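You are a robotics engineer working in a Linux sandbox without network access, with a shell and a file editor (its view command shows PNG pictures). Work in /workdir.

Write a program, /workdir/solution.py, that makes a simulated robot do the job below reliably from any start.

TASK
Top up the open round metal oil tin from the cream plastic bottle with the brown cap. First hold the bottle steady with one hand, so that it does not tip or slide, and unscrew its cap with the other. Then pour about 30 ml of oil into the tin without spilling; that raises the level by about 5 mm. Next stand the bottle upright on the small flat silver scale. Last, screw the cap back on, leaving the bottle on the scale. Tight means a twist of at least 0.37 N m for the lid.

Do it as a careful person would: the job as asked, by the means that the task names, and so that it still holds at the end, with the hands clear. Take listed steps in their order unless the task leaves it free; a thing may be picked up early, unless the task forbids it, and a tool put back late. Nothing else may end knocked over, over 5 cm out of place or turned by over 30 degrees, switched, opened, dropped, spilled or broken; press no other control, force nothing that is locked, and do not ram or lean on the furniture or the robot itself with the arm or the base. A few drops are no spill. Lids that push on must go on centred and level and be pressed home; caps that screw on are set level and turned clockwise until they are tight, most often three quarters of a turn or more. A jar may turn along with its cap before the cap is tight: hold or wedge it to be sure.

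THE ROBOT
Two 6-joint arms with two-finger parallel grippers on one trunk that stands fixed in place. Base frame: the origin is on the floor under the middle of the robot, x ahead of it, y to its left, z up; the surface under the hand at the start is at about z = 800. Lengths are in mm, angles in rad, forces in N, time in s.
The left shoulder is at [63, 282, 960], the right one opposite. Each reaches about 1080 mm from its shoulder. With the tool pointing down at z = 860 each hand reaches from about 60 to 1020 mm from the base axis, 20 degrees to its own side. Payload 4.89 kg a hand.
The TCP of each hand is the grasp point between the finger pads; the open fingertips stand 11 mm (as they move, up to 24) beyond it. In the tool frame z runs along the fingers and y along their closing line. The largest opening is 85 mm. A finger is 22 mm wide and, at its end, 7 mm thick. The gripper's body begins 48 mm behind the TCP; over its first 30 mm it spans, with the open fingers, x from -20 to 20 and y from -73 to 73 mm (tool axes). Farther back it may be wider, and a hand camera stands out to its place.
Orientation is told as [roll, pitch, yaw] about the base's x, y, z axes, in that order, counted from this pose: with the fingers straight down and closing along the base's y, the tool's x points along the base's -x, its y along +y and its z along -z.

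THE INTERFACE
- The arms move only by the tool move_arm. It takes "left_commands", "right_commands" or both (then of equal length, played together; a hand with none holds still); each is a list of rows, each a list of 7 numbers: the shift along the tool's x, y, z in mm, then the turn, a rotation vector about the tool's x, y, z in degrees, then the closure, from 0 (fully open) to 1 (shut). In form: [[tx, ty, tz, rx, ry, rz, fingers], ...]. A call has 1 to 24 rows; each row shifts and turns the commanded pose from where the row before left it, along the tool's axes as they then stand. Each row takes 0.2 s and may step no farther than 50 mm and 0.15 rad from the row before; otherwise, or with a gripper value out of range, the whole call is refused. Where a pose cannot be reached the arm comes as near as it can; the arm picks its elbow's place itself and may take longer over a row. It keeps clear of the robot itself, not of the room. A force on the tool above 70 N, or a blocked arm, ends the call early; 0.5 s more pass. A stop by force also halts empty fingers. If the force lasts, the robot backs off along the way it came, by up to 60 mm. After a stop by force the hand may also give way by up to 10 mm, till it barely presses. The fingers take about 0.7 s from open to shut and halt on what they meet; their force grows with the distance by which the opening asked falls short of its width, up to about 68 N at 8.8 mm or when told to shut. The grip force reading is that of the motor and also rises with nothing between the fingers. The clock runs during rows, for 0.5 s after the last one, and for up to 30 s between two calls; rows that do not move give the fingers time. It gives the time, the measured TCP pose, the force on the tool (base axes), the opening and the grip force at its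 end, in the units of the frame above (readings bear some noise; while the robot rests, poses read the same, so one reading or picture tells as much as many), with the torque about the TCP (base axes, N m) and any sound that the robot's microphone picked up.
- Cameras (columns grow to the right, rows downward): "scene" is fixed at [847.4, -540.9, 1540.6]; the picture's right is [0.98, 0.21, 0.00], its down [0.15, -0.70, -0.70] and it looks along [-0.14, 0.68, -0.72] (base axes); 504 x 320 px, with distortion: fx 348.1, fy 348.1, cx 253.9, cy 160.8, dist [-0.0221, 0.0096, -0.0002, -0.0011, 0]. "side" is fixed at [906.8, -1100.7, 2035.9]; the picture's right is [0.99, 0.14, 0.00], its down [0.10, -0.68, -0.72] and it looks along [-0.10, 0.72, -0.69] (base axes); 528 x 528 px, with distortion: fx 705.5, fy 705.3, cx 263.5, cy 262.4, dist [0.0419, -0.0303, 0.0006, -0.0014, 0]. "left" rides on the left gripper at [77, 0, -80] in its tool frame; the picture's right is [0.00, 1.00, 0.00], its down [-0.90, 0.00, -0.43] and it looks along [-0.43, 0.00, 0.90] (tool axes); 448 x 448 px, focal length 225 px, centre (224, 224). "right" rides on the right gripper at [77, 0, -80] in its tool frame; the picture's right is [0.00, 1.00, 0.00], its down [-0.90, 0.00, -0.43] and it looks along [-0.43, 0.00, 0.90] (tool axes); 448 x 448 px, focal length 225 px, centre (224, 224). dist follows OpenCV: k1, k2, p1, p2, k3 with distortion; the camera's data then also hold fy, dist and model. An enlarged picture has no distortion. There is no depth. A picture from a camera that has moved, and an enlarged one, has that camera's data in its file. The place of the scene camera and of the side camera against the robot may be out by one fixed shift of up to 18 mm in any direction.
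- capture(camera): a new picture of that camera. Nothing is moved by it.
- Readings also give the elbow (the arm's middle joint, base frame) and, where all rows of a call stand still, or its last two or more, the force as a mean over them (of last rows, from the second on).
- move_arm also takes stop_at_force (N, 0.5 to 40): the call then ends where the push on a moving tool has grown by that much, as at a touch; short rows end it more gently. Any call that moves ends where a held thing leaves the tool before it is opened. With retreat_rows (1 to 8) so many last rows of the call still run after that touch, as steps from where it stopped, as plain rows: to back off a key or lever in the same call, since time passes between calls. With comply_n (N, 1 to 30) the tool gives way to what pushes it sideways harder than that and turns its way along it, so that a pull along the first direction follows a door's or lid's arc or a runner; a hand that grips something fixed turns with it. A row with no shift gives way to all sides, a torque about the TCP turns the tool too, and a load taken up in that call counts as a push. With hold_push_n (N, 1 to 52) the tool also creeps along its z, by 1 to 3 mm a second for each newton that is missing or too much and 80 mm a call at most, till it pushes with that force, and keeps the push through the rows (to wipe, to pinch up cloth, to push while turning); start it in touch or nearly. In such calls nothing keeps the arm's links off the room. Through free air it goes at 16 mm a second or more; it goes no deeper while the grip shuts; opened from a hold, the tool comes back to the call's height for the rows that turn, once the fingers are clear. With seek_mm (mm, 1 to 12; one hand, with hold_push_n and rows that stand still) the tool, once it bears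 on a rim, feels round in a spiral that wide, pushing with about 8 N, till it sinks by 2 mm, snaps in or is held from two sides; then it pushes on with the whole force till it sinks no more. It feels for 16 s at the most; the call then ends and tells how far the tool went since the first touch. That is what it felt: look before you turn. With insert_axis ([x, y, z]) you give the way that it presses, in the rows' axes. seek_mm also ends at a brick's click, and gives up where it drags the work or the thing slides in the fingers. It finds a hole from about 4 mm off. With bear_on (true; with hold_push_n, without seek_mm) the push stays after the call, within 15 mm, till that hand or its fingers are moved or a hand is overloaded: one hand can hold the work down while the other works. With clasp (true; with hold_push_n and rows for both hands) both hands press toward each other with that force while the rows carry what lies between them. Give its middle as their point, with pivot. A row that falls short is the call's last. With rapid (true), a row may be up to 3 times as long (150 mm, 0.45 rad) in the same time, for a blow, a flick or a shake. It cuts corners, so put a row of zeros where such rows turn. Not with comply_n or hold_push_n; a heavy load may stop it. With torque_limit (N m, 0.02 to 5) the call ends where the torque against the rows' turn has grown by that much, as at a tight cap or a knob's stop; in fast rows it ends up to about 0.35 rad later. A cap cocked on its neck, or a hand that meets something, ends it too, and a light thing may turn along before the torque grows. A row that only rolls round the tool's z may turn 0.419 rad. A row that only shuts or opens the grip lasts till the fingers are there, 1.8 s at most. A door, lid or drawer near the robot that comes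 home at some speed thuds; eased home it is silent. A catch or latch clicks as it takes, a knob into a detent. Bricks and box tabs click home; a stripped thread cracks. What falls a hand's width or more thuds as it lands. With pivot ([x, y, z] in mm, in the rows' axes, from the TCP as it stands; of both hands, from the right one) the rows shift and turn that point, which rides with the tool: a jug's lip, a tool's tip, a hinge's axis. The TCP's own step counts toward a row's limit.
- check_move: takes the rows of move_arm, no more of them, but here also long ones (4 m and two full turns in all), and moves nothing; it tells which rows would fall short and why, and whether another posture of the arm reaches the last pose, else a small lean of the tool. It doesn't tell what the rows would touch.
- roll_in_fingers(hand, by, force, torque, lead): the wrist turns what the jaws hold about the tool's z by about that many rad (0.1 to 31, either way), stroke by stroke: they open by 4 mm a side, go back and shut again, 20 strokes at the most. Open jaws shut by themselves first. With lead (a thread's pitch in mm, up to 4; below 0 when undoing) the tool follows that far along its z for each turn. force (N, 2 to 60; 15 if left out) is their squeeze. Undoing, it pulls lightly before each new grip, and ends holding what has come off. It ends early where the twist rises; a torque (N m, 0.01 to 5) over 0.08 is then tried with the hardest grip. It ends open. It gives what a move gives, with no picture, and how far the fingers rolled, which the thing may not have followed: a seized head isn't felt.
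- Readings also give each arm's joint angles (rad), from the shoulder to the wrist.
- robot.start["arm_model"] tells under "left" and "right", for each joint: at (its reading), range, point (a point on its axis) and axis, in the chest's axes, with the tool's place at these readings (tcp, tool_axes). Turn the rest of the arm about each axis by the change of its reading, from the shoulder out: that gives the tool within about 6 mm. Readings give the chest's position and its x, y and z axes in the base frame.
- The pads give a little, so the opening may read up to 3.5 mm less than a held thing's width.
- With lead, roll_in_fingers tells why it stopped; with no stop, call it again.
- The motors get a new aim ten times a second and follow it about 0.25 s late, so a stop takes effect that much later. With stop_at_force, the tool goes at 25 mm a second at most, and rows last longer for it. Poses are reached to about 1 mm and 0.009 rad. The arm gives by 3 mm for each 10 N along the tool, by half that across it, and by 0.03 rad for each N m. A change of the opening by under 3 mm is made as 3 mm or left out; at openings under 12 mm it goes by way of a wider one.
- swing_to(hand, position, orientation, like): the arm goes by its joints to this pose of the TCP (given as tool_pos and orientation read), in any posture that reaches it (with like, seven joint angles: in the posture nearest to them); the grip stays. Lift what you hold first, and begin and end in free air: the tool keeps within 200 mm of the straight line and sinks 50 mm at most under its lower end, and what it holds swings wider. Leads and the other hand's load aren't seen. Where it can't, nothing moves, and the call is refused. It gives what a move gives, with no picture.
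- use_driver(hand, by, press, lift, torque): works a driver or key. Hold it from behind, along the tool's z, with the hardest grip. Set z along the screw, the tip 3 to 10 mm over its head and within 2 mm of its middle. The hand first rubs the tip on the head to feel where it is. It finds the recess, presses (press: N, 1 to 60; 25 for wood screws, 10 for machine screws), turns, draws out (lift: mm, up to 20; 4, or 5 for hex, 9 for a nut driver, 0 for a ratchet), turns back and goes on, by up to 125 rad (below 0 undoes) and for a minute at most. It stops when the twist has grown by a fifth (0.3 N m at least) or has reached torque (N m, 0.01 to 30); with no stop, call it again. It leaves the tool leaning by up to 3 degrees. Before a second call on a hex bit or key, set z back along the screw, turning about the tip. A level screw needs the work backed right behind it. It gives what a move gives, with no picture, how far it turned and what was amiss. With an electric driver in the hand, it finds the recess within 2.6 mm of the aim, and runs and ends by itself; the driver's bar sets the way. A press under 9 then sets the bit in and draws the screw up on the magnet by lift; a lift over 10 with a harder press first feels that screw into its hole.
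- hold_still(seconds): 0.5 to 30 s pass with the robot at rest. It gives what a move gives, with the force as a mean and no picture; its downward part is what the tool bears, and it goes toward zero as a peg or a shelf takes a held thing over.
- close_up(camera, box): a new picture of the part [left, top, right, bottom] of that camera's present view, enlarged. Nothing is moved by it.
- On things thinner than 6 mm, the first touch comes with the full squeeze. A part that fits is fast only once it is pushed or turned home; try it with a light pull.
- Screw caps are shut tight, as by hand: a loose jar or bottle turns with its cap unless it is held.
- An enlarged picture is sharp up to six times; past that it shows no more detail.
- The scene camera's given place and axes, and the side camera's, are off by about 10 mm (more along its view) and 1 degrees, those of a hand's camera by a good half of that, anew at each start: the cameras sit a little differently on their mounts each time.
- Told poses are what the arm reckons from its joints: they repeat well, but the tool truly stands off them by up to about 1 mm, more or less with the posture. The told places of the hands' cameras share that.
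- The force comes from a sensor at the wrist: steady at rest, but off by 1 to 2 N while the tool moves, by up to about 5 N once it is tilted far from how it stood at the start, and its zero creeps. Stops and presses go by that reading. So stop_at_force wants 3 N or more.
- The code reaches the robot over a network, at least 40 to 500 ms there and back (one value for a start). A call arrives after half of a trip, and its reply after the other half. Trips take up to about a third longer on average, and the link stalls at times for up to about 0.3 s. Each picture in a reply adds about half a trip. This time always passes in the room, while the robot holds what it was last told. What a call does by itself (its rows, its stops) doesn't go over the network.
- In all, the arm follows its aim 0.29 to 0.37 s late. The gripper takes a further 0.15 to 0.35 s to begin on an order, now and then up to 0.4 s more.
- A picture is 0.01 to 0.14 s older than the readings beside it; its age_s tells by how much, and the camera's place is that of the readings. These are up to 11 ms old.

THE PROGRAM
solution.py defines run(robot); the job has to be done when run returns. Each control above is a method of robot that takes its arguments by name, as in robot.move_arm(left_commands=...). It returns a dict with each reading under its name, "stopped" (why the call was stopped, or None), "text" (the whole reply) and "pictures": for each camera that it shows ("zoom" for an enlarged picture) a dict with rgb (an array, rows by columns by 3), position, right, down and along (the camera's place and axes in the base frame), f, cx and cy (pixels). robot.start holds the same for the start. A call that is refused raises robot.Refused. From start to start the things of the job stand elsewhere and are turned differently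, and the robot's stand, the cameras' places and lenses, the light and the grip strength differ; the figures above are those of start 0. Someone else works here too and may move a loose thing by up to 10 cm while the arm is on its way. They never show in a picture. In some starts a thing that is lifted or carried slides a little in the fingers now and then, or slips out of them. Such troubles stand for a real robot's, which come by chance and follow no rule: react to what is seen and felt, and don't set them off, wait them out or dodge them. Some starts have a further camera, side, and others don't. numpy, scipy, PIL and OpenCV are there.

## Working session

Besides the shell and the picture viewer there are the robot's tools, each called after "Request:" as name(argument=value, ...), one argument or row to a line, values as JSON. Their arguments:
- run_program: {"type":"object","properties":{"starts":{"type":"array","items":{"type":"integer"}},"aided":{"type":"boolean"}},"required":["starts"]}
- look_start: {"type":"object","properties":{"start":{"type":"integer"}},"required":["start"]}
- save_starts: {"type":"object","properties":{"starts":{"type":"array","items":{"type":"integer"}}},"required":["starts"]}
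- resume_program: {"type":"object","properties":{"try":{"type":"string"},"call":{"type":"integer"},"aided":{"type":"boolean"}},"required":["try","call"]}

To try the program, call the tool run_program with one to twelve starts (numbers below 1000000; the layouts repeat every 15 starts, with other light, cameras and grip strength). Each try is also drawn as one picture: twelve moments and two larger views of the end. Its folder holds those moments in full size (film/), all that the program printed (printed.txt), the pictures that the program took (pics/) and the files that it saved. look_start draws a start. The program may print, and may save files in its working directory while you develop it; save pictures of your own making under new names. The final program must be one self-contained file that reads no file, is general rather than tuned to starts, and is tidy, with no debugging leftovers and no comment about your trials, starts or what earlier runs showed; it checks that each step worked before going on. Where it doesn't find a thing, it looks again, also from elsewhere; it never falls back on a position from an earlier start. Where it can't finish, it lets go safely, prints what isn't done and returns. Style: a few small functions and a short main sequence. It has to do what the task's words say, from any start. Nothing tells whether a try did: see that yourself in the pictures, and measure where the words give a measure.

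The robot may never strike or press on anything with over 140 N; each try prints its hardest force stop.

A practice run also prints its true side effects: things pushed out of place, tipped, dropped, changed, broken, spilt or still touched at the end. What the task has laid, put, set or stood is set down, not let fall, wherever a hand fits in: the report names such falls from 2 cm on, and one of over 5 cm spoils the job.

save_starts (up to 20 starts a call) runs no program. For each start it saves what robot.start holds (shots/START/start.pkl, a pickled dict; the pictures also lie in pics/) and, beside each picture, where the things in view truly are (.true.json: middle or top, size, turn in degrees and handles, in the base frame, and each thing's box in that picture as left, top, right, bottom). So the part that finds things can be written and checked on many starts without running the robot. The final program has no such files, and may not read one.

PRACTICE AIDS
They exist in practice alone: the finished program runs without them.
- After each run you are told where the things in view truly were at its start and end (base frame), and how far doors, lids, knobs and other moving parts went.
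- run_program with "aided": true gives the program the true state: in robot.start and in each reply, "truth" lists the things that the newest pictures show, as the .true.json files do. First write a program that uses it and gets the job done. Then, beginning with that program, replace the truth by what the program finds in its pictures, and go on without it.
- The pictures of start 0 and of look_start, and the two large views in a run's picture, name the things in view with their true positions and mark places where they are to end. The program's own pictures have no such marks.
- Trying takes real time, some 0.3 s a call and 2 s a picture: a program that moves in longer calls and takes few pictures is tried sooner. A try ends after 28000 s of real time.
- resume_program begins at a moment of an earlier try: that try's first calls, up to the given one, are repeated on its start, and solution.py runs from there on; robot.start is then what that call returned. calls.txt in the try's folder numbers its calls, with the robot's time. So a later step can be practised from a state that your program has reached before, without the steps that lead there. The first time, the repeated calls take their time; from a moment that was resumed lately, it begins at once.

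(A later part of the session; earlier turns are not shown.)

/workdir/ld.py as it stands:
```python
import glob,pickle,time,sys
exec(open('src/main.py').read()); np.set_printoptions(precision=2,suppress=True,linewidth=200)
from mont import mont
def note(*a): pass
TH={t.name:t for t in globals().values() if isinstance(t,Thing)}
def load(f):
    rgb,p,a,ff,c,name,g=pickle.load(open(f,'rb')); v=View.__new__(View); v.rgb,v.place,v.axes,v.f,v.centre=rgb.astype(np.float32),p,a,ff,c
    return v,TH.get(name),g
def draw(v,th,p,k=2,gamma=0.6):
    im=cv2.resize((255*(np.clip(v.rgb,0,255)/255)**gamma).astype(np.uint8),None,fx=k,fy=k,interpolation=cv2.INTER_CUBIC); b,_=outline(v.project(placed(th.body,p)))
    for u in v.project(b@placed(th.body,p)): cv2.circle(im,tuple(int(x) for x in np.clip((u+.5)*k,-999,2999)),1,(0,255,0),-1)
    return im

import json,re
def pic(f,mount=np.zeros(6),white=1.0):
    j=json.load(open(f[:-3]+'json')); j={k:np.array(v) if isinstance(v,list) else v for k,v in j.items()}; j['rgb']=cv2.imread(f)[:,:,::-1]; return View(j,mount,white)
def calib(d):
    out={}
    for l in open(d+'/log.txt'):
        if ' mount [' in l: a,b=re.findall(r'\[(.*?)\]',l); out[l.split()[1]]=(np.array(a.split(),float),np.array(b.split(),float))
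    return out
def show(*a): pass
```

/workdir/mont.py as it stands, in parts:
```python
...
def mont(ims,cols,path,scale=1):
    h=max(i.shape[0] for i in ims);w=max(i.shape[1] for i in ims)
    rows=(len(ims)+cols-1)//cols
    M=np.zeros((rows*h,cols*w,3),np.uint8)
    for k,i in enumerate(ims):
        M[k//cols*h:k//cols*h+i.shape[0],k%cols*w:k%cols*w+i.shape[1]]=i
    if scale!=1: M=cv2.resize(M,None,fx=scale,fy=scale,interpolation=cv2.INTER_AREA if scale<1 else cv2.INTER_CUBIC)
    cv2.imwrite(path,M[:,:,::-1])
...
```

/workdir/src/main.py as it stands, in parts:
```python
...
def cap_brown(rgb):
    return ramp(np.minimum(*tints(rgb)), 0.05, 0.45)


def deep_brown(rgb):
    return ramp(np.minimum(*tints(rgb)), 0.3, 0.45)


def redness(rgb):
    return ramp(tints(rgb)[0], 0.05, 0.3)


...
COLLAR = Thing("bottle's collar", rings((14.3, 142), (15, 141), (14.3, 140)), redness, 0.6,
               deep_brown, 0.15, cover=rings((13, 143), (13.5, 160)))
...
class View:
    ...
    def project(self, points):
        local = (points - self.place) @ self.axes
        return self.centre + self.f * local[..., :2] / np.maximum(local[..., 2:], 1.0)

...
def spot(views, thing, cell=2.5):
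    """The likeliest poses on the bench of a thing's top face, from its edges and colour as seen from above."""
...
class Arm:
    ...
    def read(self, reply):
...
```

```bash
cd /workdir && ls runs/019_start101 | head -80 | tr '\n' ' ' && grep -n "" runs/019_start101/log.txt | sed -n '95,150p' | cut -c1-220
```

```text
calls.txt film film.png fit001.jpg fit001.pkl fit002.jpg fit002.pkl fit003.jpg fit003.pkl fit004.jpg fit004.pkl fit005.jpg fit005.pkl fit006.jpg fit006.pkl fit007.jpg fit007.pkl fit008.jpg fit008.pkl fit009.jpg fit009.pkl fit010.jpg fit010.pkl fit011.jpg fit011.pkl fit012.jpg fit012.pkl fit013.jpg fit013.pkl fit014.jpg fit014.pkl fit015.jpg fit015.pkl fit016.jpg fit016.pkl fit017.jpg fit017.pkl fit018.jpg fit018.pkl fit019.jpg fit019.pkl fit020.jpg fit020.pkl fit021.jpg fit021.pkl fit022.jpg fit022.pkl fit023.jpg fit023.pkl fit024.jpg fit024.pkl fit025.jpg fit025.pkl fit026.jpg fit026.pkl fit027.jpg fit027.pkl fit028.jpg fit028.pkl fit029.jpg fit029.pkl fit030.jpg fit030.pkl fit031.jpg fit031.pkl fit032.jpg fit032.pkl fit033.jpg fit033.pkl fit034.jpg fit034.pkl fit035.jpg fit035.pkl fit036.jpg fit036.pkl fit037.jpg fit037.pkl fit038.jpg fit038.pkl fit039.jpg 95: 153.7    spot bottle's collar 1027.5 105.0 0 0.139
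96: 153.7    fit 13 left bottle's collar [1148.35   85.81  731.57] d [120.85 -19.19 -68.43] 0.52
97: 153.7    fit 14 right bottle's collar [968.52  56.21 826.85] d [-58.98 -48.79  26.85] 0.39
98: 153.7    spot bottle's collar 1115.0 320.0 0 0.133
99: 153.7    fit 15 left bottle's collar [1115.  320.  800.] d [0. 0. 0.] 1.0
100: 160.0       . l [ 657.3  133.2 1083.9] F [-0.65  2.16 -2.35] T [-0.23 -0.26 -0.32] w 85.3 g 0.1  
101: 163.1       . l [ 986.2  332.1 1013.2] F [-0.1  2.  -2. ] T [-0.15 -0.25 -0.4 ] w 85.3 g 0.1  
102: 163.1    fit 16 left bottle's collar [1141.13  319.04  776.69] d [ 26.13  -0.96 -23.31] 0.96
103: 165.9       . l [ 986.   332.1 1013.4] F [-0.48  2.02 -2.33] T [-0.14 -0.28 -0.39] w 85.3 g 0.0  
104: 165.9    spot bottle's collar 1040.0 210.0 0 0.155
105: 165.9    fit 17 left bottle's collar [1077.17  166.12  755.7 ] d [ 37.17 -43.88 -44.3 ] 0.36
106: 165.9    fit 18 right bottle's collar [1096.84  277.34  779.61] d [ 56.84  67.34 -20.39] 0.35
107: 165.9    spot bottle's collar 982.5 242.5 0 0.153
108: 165.9    fit 19 left bottle's collar [981.93 243.88 801.95] d [-0.57  1.38  1.95] 1.0
109: 170.6       . l [ 986.   332.1 1013.4] F [-0.47  2.06 -2.25] T [-0.16 -0.29 -0.43] w 85.3 g 0.0  
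110: 172.5       . l [ 853.9  268.  1015.6] F [-0.1  2.4 -1.8] T [-0.17 -0.22 -0.46] w 85.3 g 0.1  
111: 172.5    fit 20 left bottle's collar [1000.49  232.34  784.75] d [ 18.56 -11.54 -17.2 ] 0.87
112: 175.2       . l [ 854.1  268.  1015.7] F [-0.03  2.61 -2.08] T [-0.19 -0.24 -0.51] w 85.3 g 0.1  
113: 175.2    spot bottle's collar 1010.0 105.0 0 0.151
114: 175.2    fit 21 left bottle's collar [1035.72   89.96  777.25] d [ 25.72 -15.04 -22.75] 0.5
115: 175.2    fit 22 right bottle's collar [950.6   48.32 830.68] d [-59.4  -56.68  30.68] 0.5
116: 175.2    spot bottle's collar 1025.0 102.5 0 0.141
117: 175.2    fit 23 left bottle's collar [1007.87  113.85  811.16] d [-17.13  11.35  11.16] 0.39
118: 175.2    fit 24 right bottle's collar [974.44  63.41 824.31] d [-50.56 -39.09  24.31] 0.41
119: 175.2    spot bottle's collar 847.5 -5.0 0 0.139
120: 175.2    fit 25 right bottle's collar [ 658.05 -258.93  931.17] d [-189.45 -253.93  131.17] 0.59
121: 182.8       . l [ 621.   310.7 1079.7] F [-0.4  0.9 -0.2] T [-0.1  -0.02 -0.08] w 85.3 g 0.0  
122: 184.4       . r [ 641.  -280.1 1099.9] F [-0.4  2.  -1.5] T [-0.14 -0.07 -0.17] w 29.2 g 64.2  
123: 184.4    spot bottle's collar 1025.0 102.5 0 0.148
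124: 184.4    fit 26 left bottle's collar [1026.22  101.59  802.05] d [ 1.22 -0.91  2.05] 0.44
125: 184.4    fit 27 right bottle's collar [1004.9    92.9   812.25] d [-20.1   -9.6   12.25] 0.32
126: 184.4    spot bottle's collar 1010.0 105.0 0 0.146
127: 184.4    fit 28 left bottle's collar [957.95 135.38 831.49] d [-52.05  30.38  31.49] 0.38
128: 184.4    fit 29 right bottle's collar [987.81  89.35 814.98] d [-22.19 -15.65  14.98] 0.43
129: 184.4    spot bottle's collar 847.5 -5.0 0 0.143
130: 184.4    fit 30 left bottle's collar [1263.93 -553.58  398.64] d [ 416.43 -548.58 -401.36] 0.67
131: 184.4    fit 31 right bottle's collar [ 658.69 -259.12  931.18] d [-188.81 -254.12  131.18] 0.57
132: 192.7       . l [ 559.   150.1 1080.7] F [ 0.1  2.4 -2.4] T [-0.21 -0.25 -0.4 ] w 85.3 g 0.1  
133: 195.8       . r [ 560.1  -30.  1130.6] F [1.  1.8 0.1] T [-0.16  0.19 -0.18] w 29.2 g 63.8  
134: 195.8    spot bottle's collar 960.0 -82.5 0 0.096
135: 195.8    fit 32 left bottle's collar [976.85 -91.5  788.37] d [ 16.85  -9.   -11.63] 0.41
136: 195.8    fit 33 right bottle's collar [598.89 -34.17 957.05] d [-361.11   48.33  157.05] 0.57
137: 195.8    spot bottle's collar 975.0 197.5 0 0.095
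138: 195.8    fit 34 left bottle's collar [918.9  190.17 828.92] d [-56.1   -7.33  28.92] 0.5
139: 195.8    fit 35 right bottle's collar [936.53 180.35 813.74] d [-38.47 -17.15  13.74] 0.44
140: 195.8    spot bottle's collar 975.0 -50.0 0 0.081
141: 195.8    fit 36 left bottle's collar [1075.45  -89.4   741.26] d [100.45 -39.4  -58.74] 0.48
142: 195.8    fit 37 right bottle's collar [593.46 -33.45 959.43] d [-381.54   16.55  159.43] 0.57
143: 203.4       . l [ 560.2  229.7 1090. ] F [-0.3  1.  -0.9] T [-0.18 -0.1  -0.13] w 85.3 g 0.1  
144: 205.7       . r [ 559.2 -219.9 1150.3] F [-0.2  1.9 -0.9] T [-0.2  -0.01 -0.15] w 29.2 g 63.3  
145: 205.7    spot bottle's collar 980.0 10.0 0 0.127
146: 205.7    fit 38 left bottle's collar [935.72  33.81 829.03] d [-44.28  23.81  29.03] 0.38
147: 205.7    fit 39 right bottle's collar [980.  10. 800.] d [0. 0. 0.] 1.0
148: 209.7       . l [ 560.5  229.6 1090.1] F [-0.39  1.14 -1.07] T [-0.23 -0.14 -0.17] w 85.3 g 0.0  
149: 212.7       . l [ 859.6   61.9 1011.3] F [-0.4  2.2 -1.7] T [-0.22 -0.16 -0.39] w 85.3 g 0.1  
150: 212.7    fit 40 left bottle's collar [956.86  20.   819.32] d [-23.14  10.    19.32] 0.49
```

```bash
cd /workdir && grep -n "" runs/020_start123454/log.txt | sed -n '100,150p' | cut -c1-240; grep TRUE runs/020_start246815/log.txt | awk 'NR%6==0' | cut -c1-200 | head -50
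```

```text
100: 134.8 TRUE 0 bot [-3.41  0.42  1.42] 0  lid [213.25 117.89 206.42] 0 
101: 134.8    fit 11 left bottle's collar [809.54 127.49 801.36] d [ 0.14 -0.21 -0.24] 0.93
102: 139.1       . l [806.9 354.8 950.1] F [4.1 6.9 0.4] T [-0.18  0.36 -0.89] w 54.0 g 65.2  {'heard': 'thud'}
103: 139.1 TRUE 0 bot [-3.84 -0.13  1.81] 1  lid [213.25 117.89 206.42] 0 
104: 143.2       . r [734.1 143.8 986.5] F [ 1.2 -0.2  0.5] T [0.   0.17 0.04] w 48.4 g 0.1  
105: 143.2 TRUE 0 bot [-3.85  0.87  1.76] 1 
106: 143.2    fit 12 right tin [830.02 265.13 773.3 ] d [ 16.72  21.94 -23.13] 0.58
107: 143.2    spot tin 662.5 200.0 0 0.02
108: 143.2    spot tin 695.0 220.0 0 0.01
109: 143.2    spot tin 657.5 232.5 0 0.009
110: 148.8       . r [ 641.2 -281.  1098.6] F [ 1.2 -0.1  0.7] T [0.01 0.17 0.06] w 48.4 g 0.1  
111: 148.8 TRUE 0 bot [-3.84 -0.13  1.81] 1  lid [213.27 119.25 204.97] 0 
112: 148.8    spot tin 662.5 200.0 0 0.011
113: 148.8    spot tin 657.5 147.5 0 0.01
114: 148.8    spot tin 657.5 172.5 0 0.007
115: 152.3       . r [ 559.3  -29.6 1130.5] F [-0.9 -0.3  1.4] T [0.06 0.05 0.03] w 48.4 g 0.0  
116: 152.3 TRUE 0 bot [-3.84 -0.13  1.81] 1  lid [ 206.3  -221.46  249.31] 0 
117: 152.3    spot tin 665.0 200.0 0 0.01
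118: 152.3    spot tin 657.5 147.5 0 0.007
119: 152.3    spot tin 657.5 175.0 0 0.006
120: 155.3       . r [ 559.7 -220.5 1149.7] F [0.5 0.5 0.7] T [-0.09  0.12 -0.04] w 48.4 g 0.0  
121: 155.3 TRUE 0 bot [-3.85  0.87  1.76] 1  lid [208.14  -6.39 276.11] 0 
122: 155.3    spot tin 647.5 192.5 0 0.017
123: 155.3    spot tin 650.0 167.5 0 0.012
124: 155.3    spot tin 1062.5 -312.5 0 0.011
125: 155.3 AGAIN the tin was not found
126: 157.3       . r [ 559.8 -220.1 1149.5] F [0.54 0.43 0.95] T [-0.1   0.16 -0.03] w 48.4 g 0.1  
127: 157.3 TRUE 0 bot [-3.85  0.87  1.76] 1  lid [207.72  -6.21 276.25] 0 
128: 159.9       . r [ 640.6 -279.5 1100.6] F [ 0.7 -0.2  0.9] T [-0.02  0.13  0.03] w 48.4 g 0.0  
129: 159.9 TRUE 0 bot [-3.84 -0.13  1.81] 1  lid [214.04 118.06 207.08] 0 
130: 161.4       . l [807.1 354.7 949.8] F [3.64 6.95 0.87] T [-0.21  0.41 -0.93] w 53.6 g 65.4  
131: 161.4 TRUE 0 bot [-3.59  0.77  1.51] 1  lid [214.04 118.06 207.08] 0 
132: 161.4 == pour_oil
133: 162.9       . l [807.1 354.7 949.7] F [3.64 6.96 0.87] T [-0.21  0.46 -0.94] w 53.6 g 65.5  
134: 162.9 TRUE 0 bot [-3.49  0.77  1.5 ] 1  lid [214.04 118.06 207.08] 0 
135: 162.9    fit 13 left bottle's collar [807.26 353.81 865.98] d [ 0.16 -0.89 -0.72] 0.91
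136: 165.3       . l [807.6 355.7 949.1] F [3.4 7.1 0.6] T [-0.21  0.38 -0.94] w 53.6 g 65.5  
137: 165.3 TRUE 0 bot [-2.99  0.71  0.92] 0  lid [214.04 118.06 207.08] 0 
138: 169.4       . r [735.5 142.7 985.5] F [ 1.1 -0.1  0.7] T [-0.04  0.17  0.04] w 48.4 g 0.0  
139: 169.4 TRUE 0 bot [-2.8   0.77  1.9 ] 0 
140: 169.4    fit 14 right tin [829.69 276.93 763.6 ] d [ 16.4   33.74 -32.83] 0.21
141: 169.4    spot tin 662.5 200.0 0 0.028
142: 169.4    spot tin 692.5 212.5 0 0.016
143: 169.4    spot tin 657.5 230.0 0 0.015
144: 174.8       . r [ 640.2 -279.6 1101.6] F [1.1 0.1 0.8] T [-0.08  0.19  0.03] w 48.4 g 0.1  
145: 174.8 TRUE 0 bot [-2.8   0.77  1.9 ] 0  lid [213.49 118.12 208.79] 0 
146: 174.8    spot tin 662.5 200.0 0 0.014
147: 174.8    spot tin 657.5 162.5 0 0.011
148: 174.8    spot tin 662.5 137.5 0 0.005
149: 178.5       . r [ 560.5  -29.5 1130.9] F [-0.5 -0.5  1.3] T [0.07 0.09 0.04] w 48.4 g 0.0  
150: 178.5 TRUE 0 bot [-2.99  0.71  0.92] 0  lid [ 206.36 -223.15  248.57] 0 
 142.3 TRUE 0 bot [-6.06  0.43 -0.39] 1  lid [ 0.39 -0.12 10.12] 4 
 157.7 TRUE 57 bot [-6.06 -1.06 -0.47] 56  lid [ 0.39 -0.12 10.12] 4 
 170.8 TRUE 69 bot [-6.39 -1.68 -0.82] 67  lid [ 0.39 -0.12 10.12] 4 
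 183.9 TRUE 78 bot [-6.41 -1.2  -0.23] 77  lid [ 0.39 -0.12 10.12] 4 
 197.1 TRUE 84 bot [-7.05 -1.82  0.04] 83  lid [ 0.39 -0.12 10.12] 4 
 210.2 TRUE 90 bot [-6.44 -1.58 -0.53] 89  lid [ 0.39 -0.12 10.12] 4 
 223.5 TRUE 93 bot [-7.04 -1.13  0.39] 91  lid [ 0.39 -0.12 10.12] 4 
 238.3 TRUE 80 bot [-6.33 -1.56 -0.13] 78  lid [ 0.39 -0.12 10.12] 4 
 260.8 TRUE 0 bot [-5.56 -0.57  0.13] 2  lid [ 0.01 -0.35 10.73] 6 
 279.0 TRUE 0 bot [-1.99  0.11  1.96] 0  lid [-0.25  0.2   9.93] 4 
```

```bash
cd /workdir && grep -n "" runs/019_start101/log.txt | sed -n '70,94p' | cut -c1-220; echo; grep -n "" runs/020_start123454/log.txt | sed -n '80,100p' | cut -c1-240; echo; grep -n "" runs/019_start101/calls.txt | sed -n '85,115p' | cut -c1-140
```

```text
70: 119.0       . r [755.5  80.8 967.6] F [-0.89  1.03 -0.47] T [-0.1  -0.05 -0.05] w 48.1 g 0.1  
71: 121.7       . r [751.5  84.4 967.9] F [ 0.6  2.3 -0.2] T [-0.27  0.11 -0.13] w 48.1 g 0.1  
72: 123.6       . r [751.5  84.1 967.8] F [ 0.46  1.97 -0.7 ] T [-0.29  0.04 -0.15] w 29.2 g 64.0  
73: 127.3       . r [755.   80.6 968.7] F [-0.8  1.7 -0.7] T [-0.17 -0.1  -0.07] w 29.2 g 63.9  
74: 129.0       . r [754.9  80.7 968.7] F [-0.89  1.42 -0.79] T [-0.15 -0.09 -0.07] w 29.2 g 63.5  
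75: 130.5       . r [754.6  80.7 972.4] F [-1.2  2.1 -1. ] T [-0.24 -0.17 -0.11] w 29.2 g 63.4  
76: 132.3       . r [754.6  80.7 972.3] F [-1.06  1.78 -0.75] T [-0.16 -0.15 -0.1 ] w 29.2 g 64.1  
77: 132.3    pull 0.0
78: 134.1       . r [754.3  80.4 990.3] F [-0.7  1.7 -1.1] T [-0.16 -0.08 -0.08] w 29.2 g 63.7  
79: 134.1    fit 9 right bottle's collar [755.63  85.58 800.69] d [ 0.12 -0.4   0.36] 1.0
80: 134.1    fit 10 right cap [752.6   71.79 831.1 ] d [ -3.33 -13.5    4.  ] 0.32
81: 134.1 INHAND [-0.69 -0.33 11.32]
82: 137.5       . r [754.3  80.4 990.3] F [-0.83  1.5  -1.07] T [-0.13 -0.1  -0.09] w 29.2 g 63.9  
83: 141.3       . r [ 639.7 -279.8 1099.8] F [ 0.3  2.4 -1.2] T [-0.22  0.01 -0.16] w 29.2 g 63.5  
84: 141.3 == pour_oil
85: 144.1       . l [755.8  86.1 953.2] F [-0.2  2.1 -0.8] T [-0.26 -0.29 -0.35] w 28.1 g 14.1 stopped in row 5 (left hand): the held thing left the tool; the comman 
86: 144.1 AGAIN stopped in row 5 (left hand): the held thing left the tool; the commanded pose is now the measured one
87: 145.5       . r [ 639.8 -279.6 1100. ] F [ 0.14  2.42 -1.21] T [-0.23  0.04 -0.16] w 29.2 g 63.2  
88: 147.6       . r [ 639.6 -279.7 1099.9] F [ 0.4  2.5 -1.4] T [-0.2   0.02 -0.14] w 29.2 g 63.5  
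89: 148.9       . l [756.2  86.6 956.6] F [-0.67  3.39  5.25] T [-0.28 -0.43 -0.39] w 23.5 g 63.2  
90: 151.5       . l [756.1  86.6 956.6] F [-0.62  2.27 -1.87] T [-0.24 -0.23 -0.35] w 85.3 g 0.0  
91: 153.7       . l [ 657.1  133.3 1084. ] F [-0.8  2.1 -1.9] T [-0.21 -0.21 -0.35] w 85.3 g 0.0  
92: 153.7    spot bottle's collar 852.5 0.0 0 0.159
93: 153.7    fit 11 left bottle's collar [1126.45 -185.34  543.44] d [ 273.95 -185.34 -256.56] 0.42
94: 153.7    fit 12 right bottle's collar [ 656.54 -260.66  932.18] d [-195.96 -260.66  132.18] 0.5

80: 117.8    fit 10 right cap [807.24 132.14 824.71] d [-0.56  4.68 -2.12] 0.78
81: 117.8 INHAND [ 0.56 -2.44 10.7 ]
82: 120.2       . r [806.4 123.2 989. ] F [1.24 0.35 0.09] T [-0.06  0.17  0.05] w 29.1 g 68.8  
83: 120.2 TRUE 0 bot [-3.78 -0.07  1.61] 0  lid [-0.72 -1.06 12.47] 0 
84: 124.3       . r [ 640.8 -280.9 1099.2] F [1.2 0.1 0.7] T [-0.07  0.18  0.04] w 28.8 g 0.0  
85: 124.3 TRUE 0 bot [-3.78 -0.07  1.61] 0  lid [190.    93.82 190.16] 101 
86: 124.3 == pour_oil
87: 125.9       . l [809.4 127.7 885. ] F [ 1.   7.6 -0.1] T [-0.14  0.21 -1.05] w 54.0 g 65.5 stopped in row 1 (right hand): the held thing left the tool; the comma 
88: 125.9 TRUE 0 bot [-3.8   0.41  1.5 ] 0  lid [212.79 119.68 205.8 ] 0 
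89: 125.9 AGAIN stopped in row 1 (right hand): the held thing left the tool; the commanded pose is now the measured one
90: 127.4       . r [ 640.9 -281.  1099.2] F [1.09 0.08 0.72] T [-0.05  0.17  0.04] w 0.0 g 55.1  
91: 127.4 TRUE 0 bot [-3.8   0.41  1.5 ] 0  lid [212.57 119.62 206.14] 0 
92: 129.5       . r [ 641.  -281.  1099.2] F [1.04 0.09 0.74] T [-0.08  0.16  0.03] w 48.4 g 0.1  
93: 129.5 TRUE 0 bot [-3.8   0.41  1.5 ] 0  lid [212.62 119.69 206.11] 0 
94: 131.8       . r [ 639.7 -280.2 1099.8] F [ 0.8 -0.3  1.2] T [-0.05  0.15  0.05] w 48.4 g 0.1  
95: 131.8 TRUE 0 bot [-3.8   0.41  1.5 ] 0  lid [213.25 117.89 206.42] 0 
96: 133.3       . l [809.4 127.7 884.6] F [ 1.42  7.69 -0.14] T [-0.14  0.24 -1.07] w 54.0 g 65.2  
97: 133.3 TRUE 0 bot [-3.41  0.42  1.42] 0  lid [213.25 117.89 206.42] 0 
98: 133.3 == pour_oil
99: 134.8       . l [809.4 127.7 884.6] F [ 1.44  7.71 -0.22] T [-0.14  0.24 -1.06] w 54.0 g 65.3  
100: 134.8 TRUE 0 bot [-3.41  0.42  1.42] 0  lid [213.25 117.89 206.42] 0 

85:85 141.7 s close_up
86:86 144.1 s move_arm
87:87 145.5 s move_arm
88:88 147.6 s move_arm
89:89 148.9 s move_arm
90:90 151.5 s move_arm
91:91 153.7 s move_arm
92:92 154.2 s capture
93:93 154.9 s capture
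94:94 155.6 s close_up
95:95 156.3 s close_up
96:96 157.1 s close_up
97:97 157.8 s close_up
98:98 158.5 s close_up
99:99 160.0 s move_arm
100:100 163.1 s move_arm
101:101 163.6 s capture
102:102 164.2 s close_up
103:103 165.9 s move_arm
104:104 166.3 s capture
105:105 166.9 s capture
106:106 167.7 s close_up
107:107 168.4 s close_up
108:108 169.0 s close_up
109:109 170.6 s move_arm
110:110 172.5 s move_arm
111:111 172.9 s capture
112:112 173.6 s close_up
113:113 175.2 s move_arm
114:114 175.7 s capture
115:115 176.3 s capture
```

View /workdir/runs/019_start101/film.png

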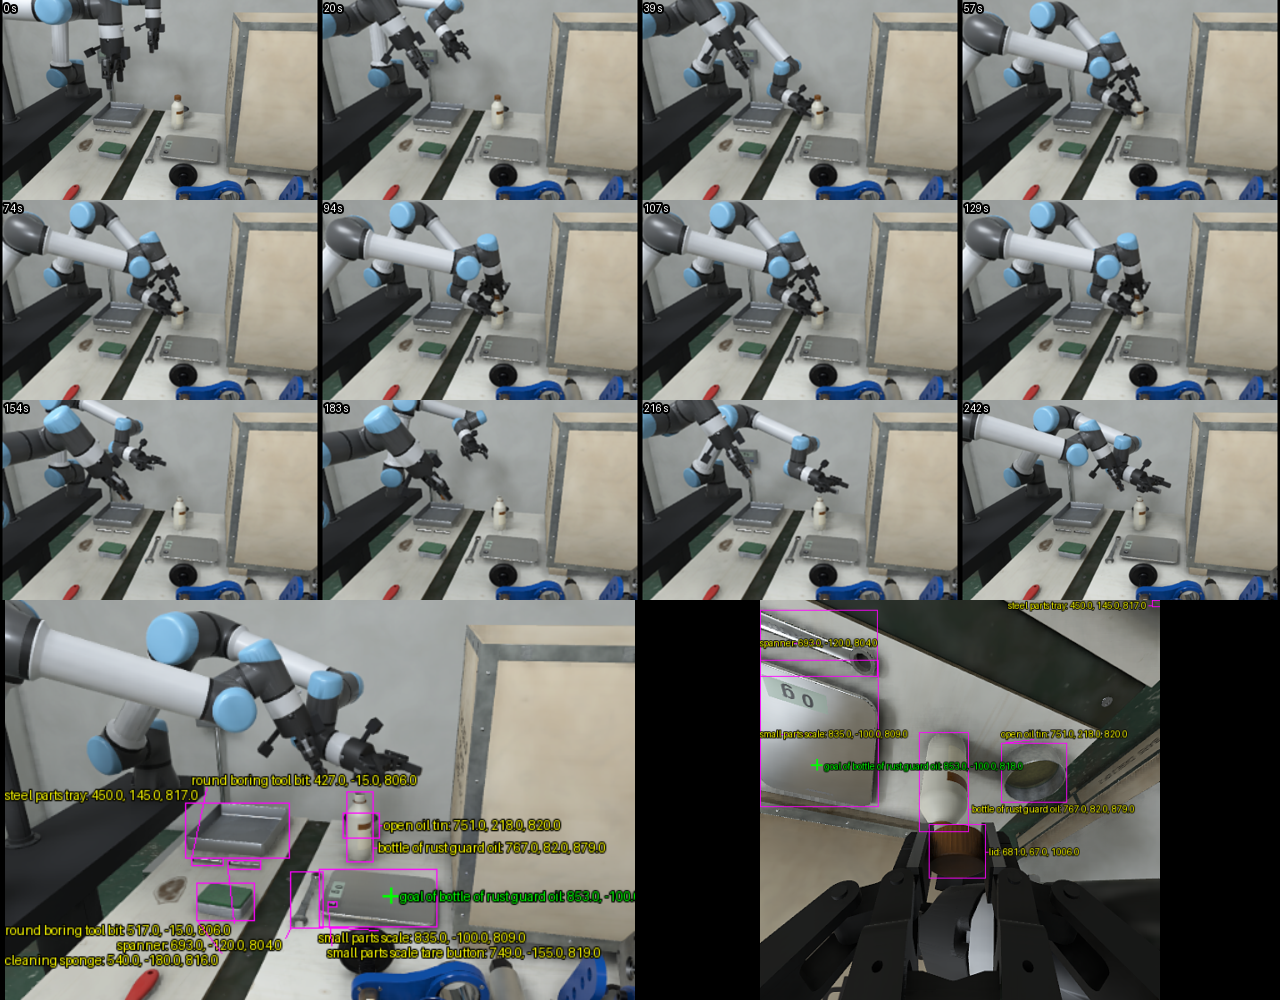

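```bash
cd /workdir && ls runs/019_start101/pics/*left.png | tr '\n' ' '; cat mont.py; cat > t22.py <<'E'
exec(open('ld.py').read())
d='runs/019_start101'; C=calib(d); ims=[]
for f in sorted(glob.glob(d+'/pics/*left.png')):
    if int(f.split('/')[-1][:3])<90: continue
    v=pic(f,*C['left']); u=v.project(np.array([767,82,941.]))
    if (u<0).any() or (u>448).any(): continue
    print(f,u)
    ims+= [np.clip(v.rgb,0,255).astype(np.uint8), np.uint8(255*np.dstack([deep_brown(v.rgb),cap_brown(v.rgb),redness(v.rgb)]))]
mont(ims[:6],4,'my/a.png',0.9)
E
python t22.py
```

```text
runs/019_start101/pics/000_left.png runs/019_start101/pics/005_left.png runs/019_start101/pics/010_left.png runs/019_start101/pics/015_left.png runs/019_start101/pics/022_left.png runs/019_start101/pics/025_left.png runs/019_start101/pics/029_left.png runs/019_start101/pics/032_left.png runs/019_start101/pics/038_left.png runs/019_start101/pics/115_left.png runs/019_start101/pics/125_left.png runs/019_start101/pics/128_left.png runs/019_start101/pics/136_left.png runs/019_start101/pics/139_left.png runs/019_start101/pics/149_left.png runs/019_start101/pics/160_left.png runs/019_start101/pics/171_left.png runs/019_start101/pics/177_left.png runs/019_start101/pics/181_left.png runs/019_start101/pics/186_left.png runs/019_start101/pics/189_left.png runs/019_start101/pics/196_left.png runs/019_start101/pics/199_left.png import pickle,numpy as np,cv2,sys
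def mont(ims,cols,path,scale=1):
    h=max(i.shape[0] for i in ims);w=max(i.shape[1] for i in ims)
    rows=(len(ims)+cols-1)//cols
    M=np.zeros((rows*h,cols*w,3),np.uint8)
    for k,i in enumerate(ims):
        M[k//cols*h:k//cols*h+i.shape[0],k%cols*w:k%cols*w+i.shape[1]]=i
    if scale!=1: M=cv2.resize(M,None,fx=scale,fy=scale,interpolation=cv2.INTER_AREA if scale<1 else cv2.INTER_CUBIC)
    cv2.imwrite(path,M[:,:,::-1])
if __name__=='__main__':
  for cam in ['scene','side','left','right']:
    ims=[]
    for n in range(15):
        s=pickle.load(open(f'shots/{n}/start.pkl','rb'))
        i=s['pictures'][cam]['rgb'].copy()
        cv2.putText(i,str(n),(5,25),0,0.9,(255,0,0),2)
        ims.append(i)
    mont(ims,4,f'my/all_{cam}.png')
runs/019_start101/pics/115_left.png [226.73 287.08]
runs/019_start101/pics/149_left.png [252.07 151.2 ]
runs/019_start101/pics/160_left.png [282.23 194.33]
runs/019_start101/pics/171_left.png [265.62 122.53]
```

View /workdir/my/a.png

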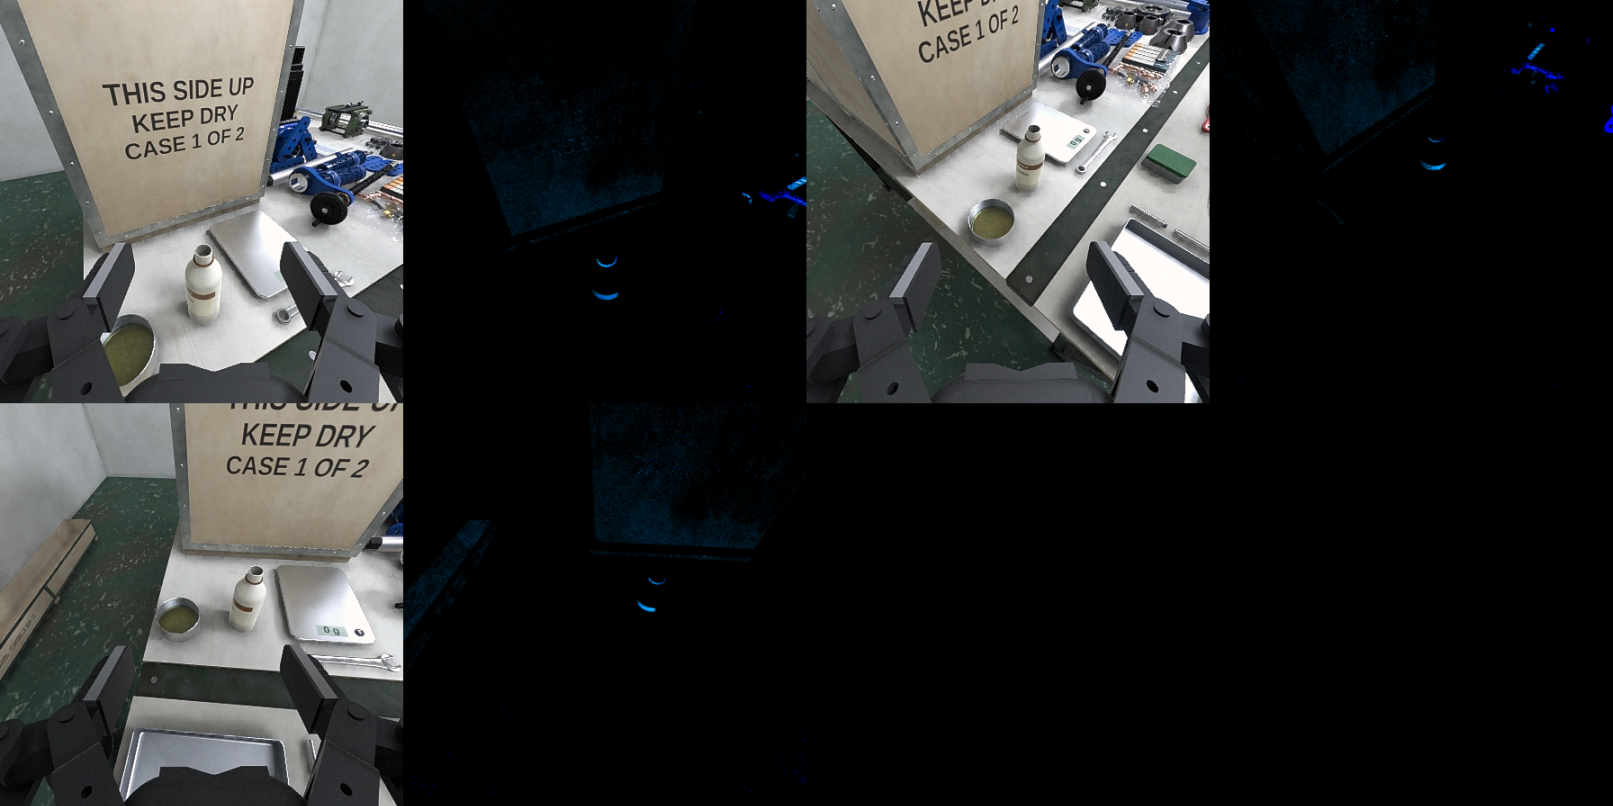

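```bash
cd /workdir && cat > t23.py <<'E'
exec(open('ld.py').read())
S=[]
def note(*a): S.append(a[-1])
d='runs/019_start101'; C=calib(d); true=np.array([767,82])
for col,share in((redness,0.15),(redness,0.08),(cap_brown,0.1)):
  th=COLLAR._replace(colour=col,share=share); print(col.__name__,share)
  for f in sorted(glob.glob(d+'/pics/*t.png')):
    if int(f.split('/')[-1][:3])<90: continue
    h=f.split('_')[-1][:-4]; v=pic(f,*C[h]); u=v.project(np.r_[true,941])
    if (u<0).any() or (u>448).any(): continue
    S.clear(); g=list(spot([v],th)); print('  ',f[-13:-4],[round(np.linalg.norm(x[:2]-true)) for x in g],np.array(S))
E
python t23.py
```

```text
redness 0.15
   100_right [10, 48, 119] [0.45 0.35 0.34]
   /115_left [315, 420, 375] [0.39 0.35 0.33]
   116_right [262, 129, 230] [0.28 0.28 0.27]
   129_right [262, 249, 129] [0.3  0.29 0.28]
   140_right [119, 129, 261] [0.28 0.28 0.27]
   /149_left [290, 300, 356] [0.41 0.4  0.37]
   150_right [129, 244, 259] [0.29 0.29 0.28]
   /160_left [61, 73, 5] [0.49 0.26 0.21]
   161_right [81, 350, 249] [0.48 0.43 0.27]
   /171_left [60, 4, 73] [0.35 0.19 0.19]
   172_right [356, 196, 237] [0.26 0.25 0.23]
   182_right [172, 356, 118] [0.26 0.25 0.23]
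   190_right [121, 237, 93] [0.37 0.31 0.27]
   200_right [137, 66, 235] [0.26 0.24 0.23]
redness 0.08
   100_right [10, 48, 119] [0.45 0.35 0.34]
   /115_left [315, 420, 375] [0.39 0.38 0.33]
   116_right [262, 129, 230] [0.28 0.28 0.27]
   129_right [262, 249, 129] [0.3  0.29 0.28]
   140_right [119, 129, 261] [0.28 0.28 0.27]
   /149_left [372, 290, 300] [0.44 0.41 0.4 ]
   150_right [129, 244, 259] [0.29 0.29 0.28]
   /160_left [61, 5, 73] [0.49 0.37 0.26]
   161_right [81, 345, 42] [0.48 0.44 0.29]
   /171_left [6, 60, 20] [0.35 0.35 0.21]
   172_right [428, 95, 83] [0.37 0.28 0.28]
   182_right [118, 428, 308] [0.43 0.38 0.26]
   190_right [121, 428, 93] [0.58 0.38 0.36]
   200_right [137, 428, 57] [0.46 0.37 0.26]
cap_brown 0.1
   100_right [10, 48, 119] [0.45 0.35 0.34]
   /115_left [315, 422, 450] [0.32 0.21 0.19]
   116_right [262, 230, 129] [0.28 0.27 0.26]
   129_right [262, 249, 129] [0.3  0.29 0.28]
   140_right [119, 129, 261] [0.28 0.27 0.27]
   /149_left [70, 482, 82] [0.35 0.27 0.23]
   150_right [244, 259, 129] [0.29 0.28 0.26]
   /160_left [61, 73, 5] [0.49 0.26 0.16]
   161_right [81, 348, 249] [0.48 0.34 0.27]
   /171_left [60, 73, 6] [0.35 0.19 0.17]
   172_right [356, 196, 237] [0.26 0.25 0.23]
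   182_right [172, 356, 118] [0.26 0.25 0.22]
   190_right [121, 237, 356] [0.35 0.31 0.26]
   200_right [137, 235, 66] [0.25 0.23 0.23]
```

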